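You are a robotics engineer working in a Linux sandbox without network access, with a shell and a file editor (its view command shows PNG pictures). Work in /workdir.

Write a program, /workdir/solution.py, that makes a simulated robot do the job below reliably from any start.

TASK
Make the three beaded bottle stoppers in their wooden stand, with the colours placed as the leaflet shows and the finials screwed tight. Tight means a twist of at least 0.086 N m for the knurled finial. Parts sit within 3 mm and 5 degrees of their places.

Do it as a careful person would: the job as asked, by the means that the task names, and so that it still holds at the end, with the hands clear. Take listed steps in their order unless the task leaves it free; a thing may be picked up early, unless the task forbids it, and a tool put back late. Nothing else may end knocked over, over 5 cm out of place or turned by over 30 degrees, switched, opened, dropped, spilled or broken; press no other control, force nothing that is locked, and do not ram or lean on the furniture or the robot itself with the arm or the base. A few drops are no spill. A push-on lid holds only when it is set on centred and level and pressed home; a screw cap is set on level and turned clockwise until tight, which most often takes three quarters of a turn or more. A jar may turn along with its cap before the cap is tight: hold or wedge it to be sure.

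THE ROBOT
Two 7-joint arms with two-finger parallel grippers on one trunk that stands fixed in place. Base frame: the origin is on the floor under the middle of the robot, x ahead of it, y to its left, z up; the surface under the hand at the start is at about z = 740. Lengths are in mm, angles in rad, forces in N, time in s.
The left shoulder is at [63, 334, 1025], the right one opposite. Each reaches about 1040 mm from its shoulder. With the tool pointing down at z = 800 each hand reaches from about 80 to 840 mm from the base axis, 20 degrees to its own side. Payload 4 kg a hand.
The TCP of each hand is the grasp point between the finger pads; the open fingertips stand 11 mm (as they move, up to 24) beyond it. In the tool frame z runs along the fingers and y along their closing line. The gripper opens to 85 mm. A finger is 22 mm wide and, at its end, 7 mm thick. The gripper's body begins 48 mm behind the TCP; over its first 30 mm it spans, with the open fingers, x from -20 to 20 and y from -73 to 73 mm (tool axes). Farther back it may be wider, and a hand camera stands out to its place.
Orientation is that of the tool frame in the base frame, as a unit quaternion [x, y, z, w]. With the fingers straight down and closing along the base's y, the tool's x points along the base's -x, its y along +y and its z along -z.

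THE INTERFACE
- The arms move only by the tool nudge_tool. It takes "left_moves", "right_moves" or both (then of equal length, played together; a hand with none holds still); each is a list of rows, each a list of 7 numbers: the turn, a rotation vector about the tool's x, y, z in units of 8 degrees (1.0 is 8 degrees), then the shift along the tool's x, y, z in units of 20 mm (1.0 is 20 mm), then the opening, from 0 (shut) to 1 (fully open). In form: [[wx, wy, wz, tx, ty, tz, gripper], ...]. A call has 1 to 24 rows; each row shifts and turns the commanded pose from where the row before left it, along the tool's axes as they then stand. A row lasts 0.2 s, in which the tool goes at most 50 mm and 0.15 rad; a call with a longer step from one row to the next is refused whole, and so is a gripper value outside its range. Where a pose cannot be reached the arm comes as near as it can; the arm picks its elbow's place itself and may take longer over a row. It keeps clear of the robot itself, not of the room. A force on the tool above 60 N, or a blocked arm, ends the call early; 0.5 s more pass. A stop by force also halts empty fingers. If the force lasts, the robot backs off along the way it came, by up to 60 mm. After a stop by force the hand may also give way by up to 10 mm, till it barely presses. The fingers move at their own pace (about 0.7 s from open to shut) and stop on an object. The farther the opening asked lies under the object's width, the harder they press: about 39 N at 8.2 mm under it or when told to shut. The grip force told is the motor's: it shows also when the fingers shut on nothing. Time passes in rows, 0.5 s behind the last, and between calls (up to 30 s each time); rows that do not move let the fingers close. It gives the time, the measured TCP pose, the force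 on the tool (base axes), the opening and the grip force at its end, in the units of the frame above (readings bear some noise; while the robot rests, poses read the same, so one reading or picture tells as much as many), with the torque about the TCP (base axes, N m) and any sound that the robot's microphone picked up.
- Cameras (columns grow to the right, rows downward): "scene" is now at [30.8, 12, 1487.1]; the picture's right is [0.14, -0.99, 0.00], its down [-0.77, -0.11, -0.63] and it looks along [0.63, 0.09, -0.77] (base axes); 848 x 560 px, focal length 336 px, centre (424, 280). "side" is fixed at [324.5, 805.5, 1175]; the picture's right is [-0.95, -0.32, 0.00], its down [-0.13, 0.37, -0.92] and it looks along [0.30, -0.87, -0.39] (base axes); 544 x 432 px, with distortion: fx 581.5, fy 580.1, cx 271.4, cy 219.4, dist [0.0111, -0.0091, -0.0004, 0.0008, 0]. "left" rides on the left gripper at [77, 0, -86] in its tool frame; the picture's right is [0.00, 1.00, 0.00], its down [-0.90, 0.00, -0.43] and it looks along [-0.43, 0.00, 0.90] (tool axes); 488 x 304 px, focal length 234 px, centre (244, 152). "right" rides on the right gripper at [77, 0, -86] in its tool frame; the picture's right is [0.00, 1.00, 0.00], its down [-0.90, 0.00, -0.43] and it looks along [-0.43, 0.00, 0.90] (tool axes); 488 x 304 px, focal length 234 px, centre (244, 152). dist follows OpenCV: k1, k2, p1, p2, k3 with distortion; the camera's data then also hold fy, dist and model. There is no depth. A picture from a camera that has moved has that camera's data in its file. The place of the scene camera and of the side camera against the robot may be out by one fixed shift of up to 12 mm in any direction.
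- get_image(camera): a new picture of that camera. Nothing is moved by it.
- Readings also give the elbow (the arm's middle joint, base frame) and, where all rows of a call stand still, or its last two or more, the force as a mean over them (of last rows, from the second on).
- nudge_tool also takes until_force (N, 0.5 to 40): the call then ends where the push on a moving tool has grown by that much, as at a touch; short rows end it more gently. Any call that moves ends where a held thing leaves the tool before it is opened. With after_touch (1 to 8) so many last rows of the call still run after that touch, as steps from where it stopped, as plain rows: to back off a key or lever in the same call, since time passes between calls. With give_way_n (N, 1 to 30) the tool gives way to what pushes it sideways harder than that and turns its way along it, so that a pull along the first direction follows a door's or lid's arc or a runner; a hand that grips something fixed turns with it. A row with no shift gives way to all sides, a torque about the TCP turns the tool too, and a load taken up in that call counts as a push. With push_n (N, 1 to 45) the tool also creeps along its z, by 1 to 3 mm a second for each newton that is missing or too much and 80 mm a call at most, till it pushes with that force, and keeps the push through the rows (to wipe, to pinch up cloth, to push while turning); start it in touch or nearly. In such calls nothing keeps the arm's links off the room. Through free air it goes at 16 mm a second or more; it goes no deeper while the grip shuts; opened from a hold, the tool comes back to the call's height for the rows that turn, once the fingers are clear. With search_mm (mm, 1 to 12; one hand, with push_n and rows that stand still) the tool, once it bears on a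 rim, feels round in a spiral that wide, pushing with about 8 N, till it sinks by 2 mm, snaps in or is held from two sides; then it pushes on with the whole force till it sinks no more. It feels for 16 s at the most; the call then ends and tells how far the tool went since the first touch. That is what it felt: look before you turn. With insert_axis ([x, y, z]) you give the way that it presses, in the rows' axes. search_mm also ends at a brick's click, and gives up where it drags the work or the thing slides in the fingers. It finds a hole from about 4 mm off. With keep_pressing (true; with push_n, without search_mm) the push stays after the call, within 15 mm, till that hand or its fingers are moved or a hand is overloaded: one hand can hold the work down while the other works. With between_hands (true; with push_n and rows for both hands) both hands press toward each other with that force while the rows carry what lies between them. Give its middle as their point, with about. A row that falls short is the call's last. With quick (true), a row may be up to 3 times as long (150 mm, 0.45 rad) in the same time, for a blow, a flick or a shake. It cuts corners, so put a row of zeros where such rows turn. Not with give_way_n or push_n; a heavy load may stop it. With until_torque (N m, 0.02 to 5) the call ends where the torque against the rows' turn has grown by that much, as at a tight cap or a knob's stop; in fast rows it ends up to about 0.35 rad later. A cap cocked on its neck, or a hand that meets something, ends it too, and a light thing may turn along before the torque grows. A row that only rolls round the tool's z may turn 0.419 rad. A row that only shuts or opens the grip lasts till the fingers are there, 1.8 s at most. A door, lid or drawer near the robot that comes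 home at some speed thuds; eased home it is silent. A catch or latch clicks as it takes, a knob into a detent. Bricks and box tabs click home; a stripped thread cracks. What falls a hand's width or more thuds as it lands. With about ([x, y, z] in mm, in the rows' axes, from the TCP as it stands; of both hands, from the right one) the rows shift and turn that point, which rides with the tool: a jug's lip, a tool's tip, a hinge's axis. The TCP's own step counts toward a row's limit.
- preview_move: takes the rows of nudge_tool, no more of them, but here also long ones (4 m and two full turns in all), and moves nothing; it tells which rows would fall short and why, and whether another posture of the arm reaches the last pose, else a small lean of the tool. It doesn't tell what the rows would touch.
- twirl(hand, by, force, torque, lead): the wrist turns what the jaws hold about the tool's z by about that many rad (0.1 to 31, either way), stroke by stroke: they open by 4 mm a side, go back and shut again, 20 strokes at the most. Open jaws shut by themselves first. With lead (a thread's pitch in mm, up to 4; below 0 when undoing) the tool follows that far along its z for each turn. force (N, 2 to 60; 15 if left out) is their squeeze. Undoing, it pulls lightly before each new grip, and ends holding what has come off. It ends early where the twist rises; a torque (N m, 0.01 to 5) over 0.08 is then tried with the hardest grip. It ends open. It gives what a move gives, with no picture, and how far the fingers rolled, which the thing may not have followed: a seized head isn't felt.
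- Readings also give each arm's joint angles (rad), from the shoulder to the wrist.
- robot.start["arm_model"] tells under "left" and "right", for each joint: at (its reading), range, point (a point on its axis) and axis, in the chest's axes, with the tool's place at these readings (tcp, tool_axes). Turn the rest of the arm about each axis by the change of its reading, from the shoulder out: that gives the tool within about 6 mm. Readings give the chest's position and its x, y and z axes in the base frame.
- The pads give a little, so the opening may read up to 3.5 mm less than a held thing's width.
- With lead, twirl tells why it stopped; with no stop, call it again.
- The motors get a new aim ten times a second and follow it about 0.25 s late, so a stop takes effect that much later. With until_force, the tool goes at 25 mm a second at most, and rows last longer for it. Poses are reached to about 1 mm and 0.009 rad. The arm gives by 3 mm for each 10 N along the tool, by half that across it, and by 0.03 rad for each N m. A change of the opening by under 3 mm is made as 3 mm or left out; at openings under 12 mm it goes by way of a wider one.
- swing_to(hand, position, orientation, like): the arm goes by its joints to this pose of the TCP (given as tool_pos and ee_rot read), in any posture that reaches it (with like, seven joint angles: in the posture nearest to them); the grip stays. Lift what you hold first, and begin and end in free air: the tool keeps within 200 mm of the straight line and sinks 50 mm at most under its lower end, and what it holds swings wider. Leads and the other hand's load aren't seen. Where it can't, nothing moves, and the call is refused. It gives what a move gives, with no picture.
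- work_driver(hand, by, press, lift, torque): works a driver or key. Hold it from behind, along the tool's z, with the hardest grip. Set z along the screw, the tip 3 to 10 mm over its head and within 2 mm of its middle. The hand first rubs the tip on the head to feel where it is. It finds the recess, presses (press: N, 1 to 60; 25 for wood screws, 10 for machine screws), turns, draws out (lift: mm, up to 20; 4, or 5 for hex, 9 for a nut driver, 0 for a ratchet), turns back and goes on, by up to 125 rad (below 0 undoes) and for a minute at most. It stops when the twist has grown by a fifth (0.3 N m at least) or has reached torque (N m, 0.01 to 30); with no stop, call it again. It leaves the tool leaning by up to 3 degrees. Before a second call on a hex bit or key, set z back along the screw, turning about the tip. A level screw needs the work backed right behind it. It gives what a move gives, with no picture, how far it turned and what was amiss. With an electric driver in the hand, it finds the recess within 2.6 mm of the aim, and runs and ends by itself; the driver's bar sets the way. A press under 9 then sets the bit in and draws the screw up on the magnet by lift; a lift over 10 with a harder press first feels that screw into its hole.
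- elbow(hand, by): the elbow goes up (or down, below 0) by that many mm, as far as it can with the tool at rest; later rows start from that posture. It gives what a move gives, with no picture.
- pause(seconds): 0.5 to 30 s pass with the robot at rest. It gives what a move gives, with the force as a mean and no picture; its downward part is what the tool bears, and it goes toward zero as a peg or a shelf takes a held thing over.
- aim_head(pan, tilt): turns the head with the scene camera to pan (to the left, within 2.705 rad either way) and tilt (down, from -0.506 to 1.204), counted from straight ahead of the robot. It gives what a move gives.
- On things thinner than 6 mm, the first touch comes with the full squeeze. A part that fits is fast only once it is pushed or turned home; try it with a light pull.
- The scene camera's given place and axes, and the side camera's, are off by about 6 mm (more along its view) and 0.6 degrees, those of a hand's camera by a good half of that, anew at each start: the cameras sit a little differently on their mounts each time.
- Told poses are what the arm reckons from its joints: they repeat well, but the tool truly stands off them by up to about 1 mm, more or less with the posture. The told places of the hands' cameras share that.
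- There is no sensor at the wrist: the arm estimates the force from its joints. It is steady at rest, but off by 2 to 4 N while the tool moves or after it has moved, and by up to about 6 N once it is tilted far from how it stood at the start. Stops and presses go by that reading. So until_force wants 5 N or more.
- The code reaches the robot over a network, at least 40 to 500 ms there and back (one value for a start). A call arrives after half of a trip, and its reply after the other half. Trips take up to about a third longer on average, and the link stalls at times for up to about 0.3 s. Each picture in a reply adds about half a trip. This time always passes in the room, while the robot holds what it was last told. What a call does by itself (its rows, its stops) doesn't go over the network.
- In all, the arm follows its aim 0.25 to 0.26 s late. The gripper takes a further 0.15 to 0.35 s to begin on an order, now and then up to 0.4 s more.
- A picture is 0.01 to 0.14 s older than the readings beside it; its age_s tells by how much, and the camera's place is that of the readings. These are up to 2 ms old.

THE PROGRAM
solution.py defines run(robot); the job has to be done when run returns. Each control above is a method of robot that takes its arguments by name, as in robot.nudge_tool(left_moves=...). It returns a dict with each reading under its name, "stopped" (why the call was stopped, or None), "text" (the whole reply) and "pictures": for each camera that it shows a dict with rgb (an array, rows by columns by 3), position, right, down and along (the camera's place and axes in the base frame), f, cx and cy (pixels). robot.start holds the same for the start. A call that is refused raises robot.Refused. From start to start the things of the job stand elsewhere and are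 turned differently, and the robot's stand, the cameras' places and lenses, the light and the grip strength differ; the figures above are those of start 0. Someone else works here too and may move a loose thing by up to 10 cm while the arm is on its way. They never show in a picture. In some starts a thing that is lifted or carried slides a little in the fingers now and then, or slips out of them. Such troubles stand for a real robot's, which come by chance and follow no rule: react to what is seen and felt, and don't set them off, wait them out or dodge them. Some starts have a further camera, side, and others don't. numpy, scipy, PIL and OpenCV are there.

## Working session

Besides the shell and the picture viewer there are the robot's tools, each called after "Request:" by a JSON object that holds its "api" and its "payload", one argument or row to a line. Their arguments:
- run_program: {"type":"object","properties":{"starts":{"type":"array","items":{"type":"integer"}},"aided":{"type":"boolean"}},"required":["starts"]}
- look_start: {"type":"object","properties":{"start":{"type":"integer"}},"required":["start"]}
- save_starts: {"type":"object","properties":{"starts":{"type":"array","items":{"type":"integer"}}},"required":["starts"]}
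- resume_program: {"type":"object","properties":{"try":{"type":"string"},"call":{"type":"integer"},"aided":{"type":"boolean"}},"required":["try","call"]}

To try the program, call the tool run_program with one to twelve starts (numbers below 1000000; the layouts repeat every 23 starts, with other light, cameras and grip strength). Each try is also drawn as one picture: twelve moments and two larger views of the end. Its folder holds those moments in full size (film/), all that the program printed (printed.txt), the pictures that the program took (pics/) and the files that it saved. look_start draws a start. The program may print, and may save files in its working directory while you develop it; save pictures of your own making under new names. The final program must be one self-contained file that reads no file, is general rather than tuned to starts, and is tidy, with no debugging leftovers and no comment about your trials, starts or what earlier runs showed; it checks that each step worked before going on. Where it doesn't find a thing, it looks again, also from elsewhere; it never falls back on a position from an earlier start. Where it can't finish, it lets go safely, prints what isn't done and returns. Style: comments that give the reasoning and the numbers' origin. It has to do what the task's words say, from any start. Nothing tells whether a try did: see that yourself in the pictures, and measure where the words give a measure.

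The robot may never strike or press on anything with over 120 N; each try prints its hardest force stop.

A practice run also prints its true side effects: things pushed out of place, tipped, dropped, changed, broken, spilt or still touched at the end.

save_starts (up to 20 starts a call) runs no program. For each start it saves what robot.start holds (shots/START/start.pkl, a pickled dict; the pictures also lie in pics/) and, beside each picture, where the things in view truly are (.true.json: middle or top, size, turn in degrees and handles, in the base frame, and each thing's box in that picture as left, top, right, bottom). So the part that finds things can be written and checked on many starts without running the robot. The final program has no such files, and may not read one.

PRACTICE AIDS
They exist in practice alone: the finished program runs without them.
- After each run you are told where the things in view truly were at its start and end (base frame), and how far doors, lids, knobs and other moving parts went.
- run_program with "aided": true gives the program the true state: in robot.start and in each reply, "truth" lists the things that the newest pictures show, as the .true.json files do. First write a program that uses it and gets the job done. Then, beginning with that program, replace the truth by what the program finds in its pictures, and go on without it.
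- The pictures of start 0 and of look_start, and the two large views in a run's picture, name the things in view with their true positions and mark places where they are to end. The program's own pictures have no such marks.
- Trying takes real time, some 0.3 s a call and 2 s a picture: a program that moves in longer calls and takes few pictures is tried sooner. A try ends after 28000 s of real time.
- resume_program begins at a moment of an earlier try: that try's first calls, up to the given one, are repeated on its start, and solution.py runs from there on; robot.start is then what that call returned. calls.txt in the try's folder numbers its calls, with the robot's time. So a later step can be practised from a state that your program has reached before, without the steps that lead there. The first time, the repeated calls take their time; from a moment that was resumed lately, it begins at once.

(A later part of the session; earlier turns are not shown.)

Request:
{"api": "run_program", "payload": {
  "starts": [472,496,520,544,568,592,616,640,664,688,712]
}}

```text
start 472: the program ran to its end; ended at 1466 s after 452 calls; force stops 0; side effects: none; picture: runs/024_start472/film.png
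truly, at the start (base frame, mm): stopper blank middle [753.0, 255.0, 810.0], turned -90.0 degrees; white disc bead middle [613.0, 330.0, 766.0], turned -90.0 degrees; blue swirl bead middle [796.0, 92.0, 767.0], turned 83.0 degrees; stopper blank middle [683.0, 255.0, 810.0], turned -90.0 degrees; yellow disc bead middle [753.0, 330.0, 766.0], turned -90.0 degrees; green swirl bead middle [554.0, 55.0, 767.0], turned -75.0 degrees; stopper blank middle [613.0, 255.0, 810.0], turned -90.0 degrees; purple disc bead middle [683.0, 330.0, 766.0], turned -90.0 degrees; orange swirl bead middle [779.0, -126.0, 767.0], turned -143.0 degrees; knurled finial middle [736.0, -193.0, 764.0], turned 42.0 degrees; knurled finial middle [719.0, -144.0, 764.0], turned 38.0 degrees; knurled finial middle [542.0, -118.0, 764.0], turned 61.0 degrees; stopper stand middle [663.0, 90.0, 781.0], turned -90.0 degrees; stopper board middle [663.0, 90.0, 769.0], turned -90.0 degrees
truly, at the end (base frame, mm): stopper blank middle [664.0, 159.0, 812.0], turned -89.0 degrees; white disc bead middle [664.0, 159.0, 824.0], turned -105.0 degrees; blue swirl bead middle [664.0, 158.0, 843.0], turned 83.0 degrees; stopper blank middle [664.0, 90.0, 812.0], turned -90.0 degrees; yellow disc bead middle [664.0, 91.0, 824.0], turned -106.0 degrees; green swirl bead middle [664.0, 91.0, 843.0], turned -62.0 degrees; stopper blank middle [663.0, 23.0, 812.0], turned -89.0 degrees; purple disc bead middle [663.0, 22.0, 824.0], turned -120.0 degrees; orange swirl bead middle [663.0, 22.0, 843.0], turned -127.0 degrees; knurled finial middle [663.0, 23.0, 866.0], turned 89.0 degrees; knurled finial middle [664.0, 90.0, 866.0], turned 103.0 degrees; knurled finial middle [664.0, 159.0, 866.0], turned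 80.0 degrees
the steel finial has slipped
The three stoppers are built and tight.

start 496: the program ran to its end; ended at 1342 s after 380 calls; force stops 0; side effects: none; picture: runs/024_start496/film.png
truly, at the start (base frame, mm): stopper blank middle [703.0, 155.0, 810.0], turned -90.0 degrees; white disc bead middle [563.0, 230.0, 766.0], turned -90.0 degrees; blue swirl bead middle [714.0, -196.0, 767.0], turned -48.0 degrees; stopper blank middle [633.0, 155.0, 810.0], turned -90.0 degrees; yellow disc bead middle [703.0, 230.0, 766.0], turned -90.0 degrees; green swirl bead middle [472.0, -132.0, 767.0], turned -2.0 degrees; stopper blank middle [563.0, 155.0, 810.0], turned -90.0 degrees; purple disc bead middle [633.0, 230.0, 766.0], turned -90.0 degrees; orange swirl bead middle [758.0, 12.0, 767.0], turned -168.0 degrees; knurled finial middle [595.0, -192.0, 764.0], turned 54.0 degrees; knurled finial middle [592.0, -264.0, 764.0], turned 149.0 degrees; knurled finial middle [525.0, -262.0, 764.0], turned 74.0 degrees; stopper stand middle [613.0, -10.0, 781.0], turned -90.0 degrees; stopper board middle [613.0, -10.0, 769.0], turned -90.0 degrees; stopper leaflet middle [886.0, -10.0, 873.0], turned -90.0 degrees
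truly, at the end (base frame, mm): stopper blank middle [613.0, 58.0, 812.0], turned -91.0 degrees; white disc bead middle [613.0, 59.0, 824.0], turned -107.0 degrees; blue swirl bead middle [614.0, 59.0, 843.0], turned 43.0 degrees; stopper blank middle [613.0, -10.0, 812.0], turned -89.0 degrees; yellow disc bead middle [613.0, -10.0, 824.0], turned -105.0 degrees; green swirl bead middle [614.0, -9.0, 843.0], turned -1.0 degrees; stopper blank middle [613.0, -78.0, 812.0], turned -91.0 degrees; purple disc bead middle [614.0, -78.0, 824.0], turned -107.0 degrees; orange swirl bead middle [614.0, -78.0, 843.0], turned -172.0 degrees; knurled finial middle [613.0, 58.0, 866.0], turned 74.0 degrees; knurled finial middle [613.0, -10.0, 866.0], turned 158.0 degrees; knurled finial middle [613.0, -78.0, 866.0], turned 67.0 degrees
the part left the fingers
The three stoppers are built and tight.

start 520: the program ran to its end; ended at 1355 s after 460 calls; force stops 0; side effects: none; picture: runs/024_start520/film.png
truly, at the start (base frame, mm): stopper blank middle [753.0, 255.0, 810.0], turned -90.0 degrees; white disc bead middle [613.0, 330.0, 766.0], turned -90.0 degrees; blue swirl bead middle [775.0, 207.0, 767.0], turned -171.0 degrees; stopper blank middle [683.0, 255.0, 810.0], turned -90.0 degrees; yellow disc bead middle [753.0, 330.0, 766.0], turned -90.0 degrees; green swirl bead middle [540.0, -161.0, 767.0], turned 82.0 degrees; stopper blank middle [613.0, 255.0, 810.0], turned -90.0 degrees; purple disc bead middle [683.0, 330.0, 766.0], turned -90.0 degrees; orange swirl bead middle [773.0, 76.0, 767.0], turned -136.0 degrees; knurled finial middle [744.0, -200.0, 764.0], turned 7.0 degrees; knurled finial middle [641.0, -128.0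, 764.0], turned 115.0 degrees; knurled finial middle [601.0, -41.0, 764.0], turned 142.0 degrees; stopper stand middle [663.0, 90.0, 781.0], turned -90.0 degrees; stopper board middle [663.0, 90.0, 769.0], turned -90.0 degrees
truly, at the end (base frame, mm): stopper blank middle [663.0, 158.0, 812.0], turned -90.0 degrees; white disc bead middle [662.0, 158.0, 824.0], turned -104.0 degrees; blue swirl bead middle [663.0, 158.0, 843.0], turned -110.0 degrees; stopper blank middle [663.0, 90.0, 812.0], turned -89.0 degrees; yellow disc bead middle [663.0, 90.0, 824.0], turned -104.0 degrees; green swirl bead middle [663.0, 90.0, 843.0], turned 97.0 degrees; stopper blank middle [663.0, 22.0, 812.0], turned -89.0 degrees; purple disc bead middle [663.0, 22.0, 824.0], turned -119.0 degrees; orange swirl bead middle [663.0, 22.0, 843.0], turned -150.0 degrees; knurled finial middle [663.0, 22.0, 866.0], turned 34.0 degrees; knurled finial middle [663.0, 90.0, 866.0], turned 148.0 degrees; knurled finial middle [663.0, 158.0, 866.0], turned -160.0 degrees
The three stoppers are built and tight.

start 544: the program ran to its end; ended at 1232 s after 371 calls; force stops 0; side effects: none; picture: runs/024_start544/film.png
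truly, at the start (base frame, mm): stopper blank middle [703.0, 255.0, 810.0], turned -90.0 degrees; white disc bead middle [563.0, 330.0, 766.0], turned -90.0 degrees; blue swirl bead middle [741.0, 28.0, 767.0], turned -33.0 degrees; stopper blank middle [633.0, 255.0, 810.0], turned -90.0 degrees; yellow disc bead middle [703.0, 330.0, 766.0], turned -90.0 degrees; green swirl bead middle [474.0, 125.0, 767.0], turned -162.0 degrees; stopper blank middle [563.0, 255.0, 810.0], turned -90.0 degrees; purple disc bead middle [633.0, 330.0, 766.0], turned -90.0 degrees; orange swirl bead middle [751.0, -65.0, 767.0], turned -153.0 degrees; knurled finial middle [681.0, -214.0, 764.0], turned -177.0 degrees; knurled finial middle [683.0, -173.0, 764.0], turned -167.0 degrees; knurled finial middle [537.0, -20.0, 764.0], turned 13.0 degrees; stopper stand middle [613.0, 90.0, 781.0], turned -90.0 degrees; stopper board middle [613.0, 90.0, 769.0], turned -90.0 degrees
truly, at the end (base frame, mm): stopper blank middle [613.0, 158.0, 812.0], turned -90.0 degrees; white disc bead middle [614.0, 158.0, 824.0], turned -104.0 degrees; blue swirl bead middle [613.0, 158.0, 843.0], turned -17.0 degrees; stopper blank middle [612.0, 90.0, 812.0], turned -89.0 degrees; yellow disc bead middle [612.0, 90.0, 824.0], turned -104.0 degrees; green swirl bead middle [612.0, 90.0, 843.0], turned -161.0 degrees; stopper blank middle [613.0, 22.0, 812.0], turned -89.0 degrees; purple disc bead middle [613.0, 22.0, 824.0], turned -119.0 degrees; orange swirl bead middle [614.0, 22.0, 843.0], turned -154.0 degrees; knurled finial middle [613.0, 22.0, 866.0], turned -177.0 degrees; knurled finial middle [612.0, 90.0, 866.0], turned 54.0 degrees; knurled finial middle [613.0, 158.0, 866.0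], turned 3.0 degrees
The three stoppers are built and tight.

start 568: the program ran to its end; ended at 1242 s after 377 calls; force stops 0; side effects: none; picture: runs/024_start568/film.png
truly, at the start (base frame, mm): stopper blank middle [703.0, 155.0, 810.0], turned -90.0 degrees; white disc bead middle [563.0, 230.0, 766.0], turned -90.0 degrees; blue swirl bead middle [724.0, -166.0, 767.0], turned 120.0 degrees; stopper blank middle [633.0, 155.0, 810.0], turned -90.0 degrees; yellow disc bead middle [703.0, 230.0, 766.0], turned -90.0 degrees; green swirl bead middle [549.0, -200.0, 767.0], turned -176.0 degrees; stopper blank middle [563.0, 155.0, 810.0], turned -90.0 degrees; purple disc bead middle [633.0, 230.0, 766.0], turned -90.0 degrees; orange swirl bead middle [704.0, -72.0, 767.0], turned 15.0 degrees; knurled finial middle [687.0, -293.0, 764.0], turned 88.0 degrees; knurled finial middle [761.0, -259.0, 764.0], turned -125.0 degrees; knurled finial middle [496.0, -154.0, 764.0], turned 91.0 degrees; stopper stand middle [613.0, -10.0, 781.0], turned -90.0 degrees; stopper board middle [613.0, -10.0, 769.0], turned -90.0 degrees
truly, at the end (base frame, mm): stopper blank middle [614.0, 59.0, 812.0], turned -89.0 degrees; white disc bead middle [614.0, 59.0, 824.0], turned -106.0 degrees; blue swirl bead middle [614.0, 59.0, 843.0], turned 133.0 degrees; stopper blank middle [613.0, -9.0, 812.0], turned -90.0 degrees; yellow disc bead middle [614.0, -8.0, 824.0], turned -106.0 degrees; green swirl bead middle [613.0, -9.0, 843.0], turned 168.0 degrees; stopper blank middle [613.0, -77.0, 812.0], turned -89.0 degrees; purple disc bead middle [614.0, -77.0, 824.0], turned -104.0 degrees; orange swirl bead middle [613.0, -77.0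, 843.0], turned 15.0 degrees; knurled finial middle [613.0, -77.0, 866.0], turned 97.0 degrees; knurled finial middle [613.0, -9.0, 866.0], turned -121.0 degrees; knurled finial middle [614.0, 59.0, 866.0], turned 99.0 degrees
The three stoppers are built and tight.

start 592: the program ran to its end; ended at 1326 s after 431 calls; force stops 0; side effects: none; picture: runs/024_start592/film.png
truly, at the start (base frame, mm): stopper blank middle [703.0, 255.0, 810.0], turned -90.0 degrees; white disc bead middle [563.0, 330.0, 766.0], turned -90.0 degrees; blue swirl bead middle [726.0, 49.0, 767.0], turned -60.0 degrees; stopper blank middle [633.0, 255.0, 810.0], turned -90.0 degrees; yellow disc bead middle [703.0, 330.0, 766.0], turned -90.0 degrees; green swirl bead middle [488.0, 59.0, 767.0], turned -163.0 degrees; stopper blank middle [563.0, 255.0, 810.0], turned -90.0 degrees; purple disc bead middle [633.0, 330.0, 766.0], turned -90.0 degrees; orange swirl bead middle [689.0, 160.0, 767.0], turned -75.0 degrees; knurled finial middle [675.0, -214.0, 764.0], turned -54.0 degrees; knurled finial middle [630.0, -187.0, 764.0], turned -170.0 degrees; knurled finial middle [472.0, -152.0, 764.0], turned -122.0 degrees; stopper stand middle [613.0, 90.0, 781.0], turned -90.0 degrees; stopper board middle [613.0, 90.0, 769.0], turned -90.0 degrees
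truly, at the end (base frame, mm): stopper blank middle [613.0, 158.0, 812.0], turned -88.0 degrees; white disc bead middle [612.0, 158.0, 824.0], turned -104.0 degrees; blue swirl bead middle [613.0, 158.0, 843.0], turned -42.0 degrees; stopper blank middle [613.0, 90.0, 812.0], turned -90.0 degrees; yellow disc bead middle [614.0, 90.0, 824.0], turned -105.0 degrees; green swirl bead middle [613.0, 90.0, 843.0], turned -163.0 degrees; stopper blank middle [613.0, 22.0, 812.0], turned -89.0 degrees; purple disc bead middle [613.0, 23.0, 824.0], turned -120.0 degrees; orange swirl bead middle [613.0, 22.0, 843.0], turned -105.0 degrees; knurled finial middle [613.0, 22.0, 866.0], turned -47.0 degrees; knurled finial middle [613.0, 90.0, 866.0], turned -142.0 degrees; knurled finial middle [613.0, 158.0, 866.0], turned -103.0 degrees
The three stoppers are built and tight.

start 616: the program ran to its end; ended at 1487 s after 490 calls; force stops 0; side effects: none; picture: runs/024_start616/film.png
truly, at the start (base frame, mm): stopper blank middle [753.0, 205.0, 810.0], turned -90.0 degrees; white disc bead middle [613.0, 280.0, 766.0], turned -90.0 degrees; blue swirl bead middle [786.0, -22.0, 767.0], turned -31.0 degrees; stopper blank middle [683.0, 205.0, 810.0], turned -90.0 degrees; yellow disc bead middle [753.0, 280.0, 766.0], turned -90.0 degrees; green swirl bead middle [619.0, -263.0, 767.0], turned -83.0 degrees; stopper blank middle [613.0, 205.0, 810.0], turned -90.0 degrees; purple disc bead middle [683.0, 280.0, 766.0], turned -90.0 degrees; orange swirl bead middle [773.0, 64.0, 767.0], turned -66.0 degrees; knurled finial middle [797.0, -314.0, 750.0], turned -1.0 degrees; knurled finial middle [678.0, -226.0, 764.0], turned 2.0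 degrees; knurled finial middle [525.0, -132.0, 764.0], turned -47.0 degrees; stopper stand middle [663.0, 40.0, 781.0], turned -90.0 degrees
truly, at the end (base frame, mm): stopper blank middle [663.0, 108.0, 812.0], turned -91.0 degrees; white disc bead middle [664.0, 109.0, 824.0], turned -89.0 degrees; blue swirl bead middle [663.0, 108.0, 843.0], turned -26.0 degrees; stopper blank middle [662.0, 41.0, 812.0], turned -89.0 degrees; yellow disc bead middle [663.0, 42.0, 824.0], turned -113.0 degrees; green swirl bead middle [663.0, 41.0, 843.0], turned -63.0 degrees; stopper blank middle [662.0, -27.0, 812.0], turned -89.0 degrees; purple disc bead middle [662.0, -27.0, 824.0], turned -109.0 degrees; orange swirl bead middle [663.0, -27.0, 843.0], turned -65.0 degrees; knurled finial middle [662.0, -27.0, 866.0], turned 3.0 degrees; knurled finial middle [662.0, 41.0, 866.0], turned 37.0 degrees; knurled finial middle [663.0, 108.0, 866.0], turned -40.0 degrees
the steel finial is not at [ 678. -227.  764.]
The three stoppers are built and tight.

start 640: the program ran to its end; ended at 1264 s after 382 calls; force stops 0; side effects: none; picture: runs/024_start640/film.png
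truly, at the start (base frame, mm): stopper blank middle [703.0, 155.0, 810.0], turned -90.0 degrees; white disc bead middle [563.0, 230.0, 766.0], turned -90.0 degrees; blue swirl bead middle [719.0, -39.0, 767.0], turned 63.0 degrees; stopper blank middle [633.0, 155.0, 810.0], turned -90.0 degrees; yellow disc bead middle [703.0, 230.0, 766.0], turned -90.0 degrees; green swirl bead middle [514.0, 116.0, 767.0], turned 69.0 degrees; stopper blank middle [563.0, 155.0, 810.0], turned -90.0 degrees; purple disc bead middle [633.0, 230.0, 766.0], turned -90.0 degrees; orange swirl bead middle [753.0, -151.0, 767.0], turned -173.0 degrees; knurled finial middle [634.0, -235.0, 764.0], turned 11.0 degrees; knurled finial middle [759.0, -294.0, 764.0], turned -127.0 degrees; knurled finial middle [493.0, -32.0, 764.0], turned -119.0 degrees; stopper stand middle [613.0, -10.0, 781.0], turned -90.0 degrees; stopper board middle [613.0, -10.0, 769.0], turned -90.0 degrees
truly, at the end (base frame, mm): stopper blank middle [614.0, 58.0, 812.0], turned -89.0 degrees; white disc bead middle [613.0, 59.0, 824.0], turned -105.0 degrees; blue swirl bead middle [614.0, 58.0, 843.0], turned 64.0 degrees; stopper blank middle [613.0, -9.0, 812.0], turned -90.0 degrees; yellow disc bead middle [613.0, -10.0, 824.0], turned -106.0 degrees; green swirl bead middle [613.0, -10.0, 843.0], turned 54.0 degrees; stopper blank middle [613.0, -77.0, 812.0], turned -89.0 degrees; purple disc bead middle [613.0, -78.0, 824.0], turned -106.0 degrees; orange swirl bead middle [613.0, -77.0, 843.0], turned -155.0 degrees; knurled finial middle [613.0, -9.0, 866.0], turned 18.0 degrees; knurled finial middle [613.0, -77.0, 866.0], turned -121.0 degrees; knurled finial middle [614.0, 58.0, 866.0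], turned -128.0 degrees
The three stoppers are built and tight.

start 664: the program ran to its end; ended at 1367 s after 408 calls; force stops 0; side effects: none; picture: runs/024_start664/film.png
truly, at the start (base frame, mm): stopper blank middle [703.0, 105.0, 810.0], turned -90.0 degrees; white disc bead middle [563.0, 180.0, 766.0], turned -90.0 degrees; blue swirl bead middle [624.0, -200.0, 767.0], turned 83.0 degrees; stopper blank middle [633.0, 105.0, 810.0], turned -90.0 degrees; yellow disc bead middle [703.0, 180.0, 766.0], turned -90.0 degrees; green swirl bead middle [510.0, -265.0, 767.0], turned -2.0 degrees; stopper blank middle [563.0, 105.0, 810.0], turned -90.0 degrees; purple disc bead middle [633.0, 180.0, 766.0], turned -90.0 degrees; orange swirl bead middle [713.0, -172.0, 767.0], turned -73.0 degrees; knurled finial middle [641.0, -426.0, 750.0], turned 176.0 degrees; knurled finial middle [748.0, -365.0, 764.0], turned 121.0 degrees; knurled finial middle [512.0, -312.0, 764.0], turned -76.0 degrees; stopper stand middle [613.0, -60.0, 781.0], turned -90.0 degrees; stopper board middle [613.0, -60.0, 769.0], turned -90.0 degrees
truly, at the end (base frame, mm): stopper blank middle [613.0, 8.0, 812.0], turned -92.0 degrees; white disc bead middle [613.0, 9.0, 824.0], turned -108.0 degrees; blue swirl bead middle [613.0, 9.0, 843.0], turned 125.0 degrees; stopper blank middle [613.0, -59.0, 812.0], turned -90.0 degrees; yellow disc bead middle [613.0, -59.0, 824.0], turned -107.0 degrees; green swirl bead middle [612.0, -59.0, 843.0], turned -17.0 degrees; stopper blank middle [613.0, -127.0, 812.0], turned -90.0 degrees; purple disc bead middle [613.0, -128.0, 824.0], turned -120.0 degrees; orange swirl bead middle [613.0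, -128.0, 843.0], turned -73.0 degrees; knurled finial middle [613.0, -127.0, 866.0], turned -13.0 degrees; knurled finial middle [613.0, -59.0, 866.0], turned 141.0 degrees; knurled finial middle [613.0, 8.0, 866.0], turned -54.0 degrees
The three stoppers are built and tight.

start 688: the program ran to its end; ended at 1280 s after 426 calls; force stops 0; side effects: none; picture: runs/024_start688/film.png
truly, at the start (base frame, mm): stopper blank middle [703.0, 155.0, 810.0], turned -90.0 degrees; white disc bead middle [563.0, 230.0, 766.0], turned -90.0 degrees; blue swirl bead middle [706.0, 87.0, 767.0], turned -136.0 degrees; stopper blank middle [633.0, 155.0, 810.0], turned -90.0 degrees; yellow disc bead middle [703.0, 230.0, 766.0], turned -90.0 degrees; green swirl bead middle [529.0, -131.0, 767.0], turned 14.0 degrees; stopper blank middle [563.0, 155.0, 810.0], turned -90.0 degrees; purple disc bead middle [633.0, 230.0, 766.0], turned -90.0 degrees; orange swirl bead middle [611.0, -227.0, 767.0], turned 98.0 degrees; knurled finial middle [765.0, -309.0, 764.0], turned 44.0 degrees; knurled finial middle [601.0, -285.0, 764.0], turned -4.0 degrees; knurled finial middle [464.0, -140.0, 764.0], turned 150.0 degrees; stopper stand middle [613.0, -10.0, 781.0], turned -90.0 degrees; stopper board middle [613.0, -10.0, 769.0], turned -90.0 degrees
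truly, at the end (base frame, mm): stopper blank middle [613.0, 58.0, 812.0], turned -90.0 degrees; white disc bead middle [612.0, 58.0, 824.0], turned -108.0 degrees; blue swirl bead middle [612.0, 58.0, 843.0], turned -152.0 degrees; stopper blank middle [612.0, -10.0, 812.0], turned -89.0 degrees; yellow disc bead middle [613.0, -10.0, 824.0], turned -109.0 degrees; green swirl bead middle [613.0, -10.0, 843.0], turned -4.0 degrees; stopper blank middle [612.0, -78.0, 812.0], turned -89.0 degrees; purple disc bead middle [613.0, -78.0, 824.0], turned -104.0 degrees; orange swirl bead middle [613.0, -78.0, 843.0], turned 100.0 degrees; knurled finial middle [612.0, -78.0, 866.0], turned 54.0 degrees; knurled finial middle [612.0, -10.0, 866.0], turned 1.0 degrees; knurled finial middle [613.0, 58.0, 866.0], turned 137.0 degrees
the blue swirl bead is not at [701.  84. 767.]
The three stoppers are built and tight.

start 712: the program ran to its end; ended at 1288 s after 391 calls; force stops 0; side effects: none; picture: runs/024_start712/film.png
truly, at the start (base frame, mm): stopper blank middle [703.0, 155.0, 810.0], turned -90.0 degrees; white disc bead middle [563.0, 230.0, 766.0], turned -90.0 degrees; blue swirl bead middle [706.0, -59.0, 767.0], turned -69.0 degrees; stopper blank middle [633.0, 155.0, 810.0], turned -90.0 degrees; yellow disc bead middle [703.0, 230.0, 766.0], turned -90.0 degrees; green swirl bead middle [521.0, -96.0, 767.0], turned -4.0 degrees; stopper blank middle [563.0, 155.0, 810.0], turned -90.0 degrees; purple disc bead middle [633.0, 230.0, 766.0], turned -90.0 degrees; orange swirl bead middle [730.0, 75.0, 767.0], turned -32.0 degrees; knurled finial middle [754.0, -282.0, 764.0], turned -136.0 degrees; knurled finial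 middle [682.0, -273.0, 764.0], turned -95.0 degrees; knurled finial middle [537.0, -290.0, 764.0], turned -32.0 degrees; stopper stand middle [613.0, -10.0, 781.0], turned -90.0 degrees; stopper board middle [613.0, -10.0, 769.0], turned -90.0 degrees; stopper leaflet middle [886.0, -10.0, 873.0], turned -90.0 degrees
truly, at the end (base frame, mm): stopper blank middle [614.0, 58.0, 812.0], turned -90.0 degrees; white disc bead middle [614.0, 59.0, 824.0], turned -107.0 degrees; blue swirl bead middle [614.0, 59.0, 843.0], turned -70.0 degrees; stopper blank middle [613.0, -10.0, 812.0], turned -89.0 degrees; yellow disc bead middle [613.0, -9.0, 824.0], turned -104.0 degrees; green swirl bead middle [613.0, -9.0, 843.0], turned -4.0 degrees; stopper blank middle [613.0, -78.0, 812.0], turned -89.0 degrees; purple disc bead middle [613.0, -78.0, 824.0], turned -103.0 degrees; orange swirl bead middle [613.0, -78.0, 843.0], turned -31.0 degrees; knurled finial middle [613.0, -10.0, 866.0], turned -112.0 degrees; knurled finial middle [614.0, 58.0, 866.0], turned -89.0 degrees; knurled finial middle [613.0, -78.0, 866.0], turned -39.0 degrees
The three stoppers are built and tight.
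```

```bash
cd /workdir && md5sum solution.py final_v1.py && wc -l solution.py && python3 -m py_compile solution.py && echo compiled && grep -nE "open\(|pickle|np\.load|imread|imwrite|truth|\.save\(" solution.py | head; ls runs | tail -5
```

```text
516975e4b8ff346d3b8111c9621d7f78  solution.py
516975e4b8ff346d3b8111c9621d7f78  final_v1.py
1427 solution.py
compiled
024_start616
024_start640
024_start664
024_start688
024_start712
```

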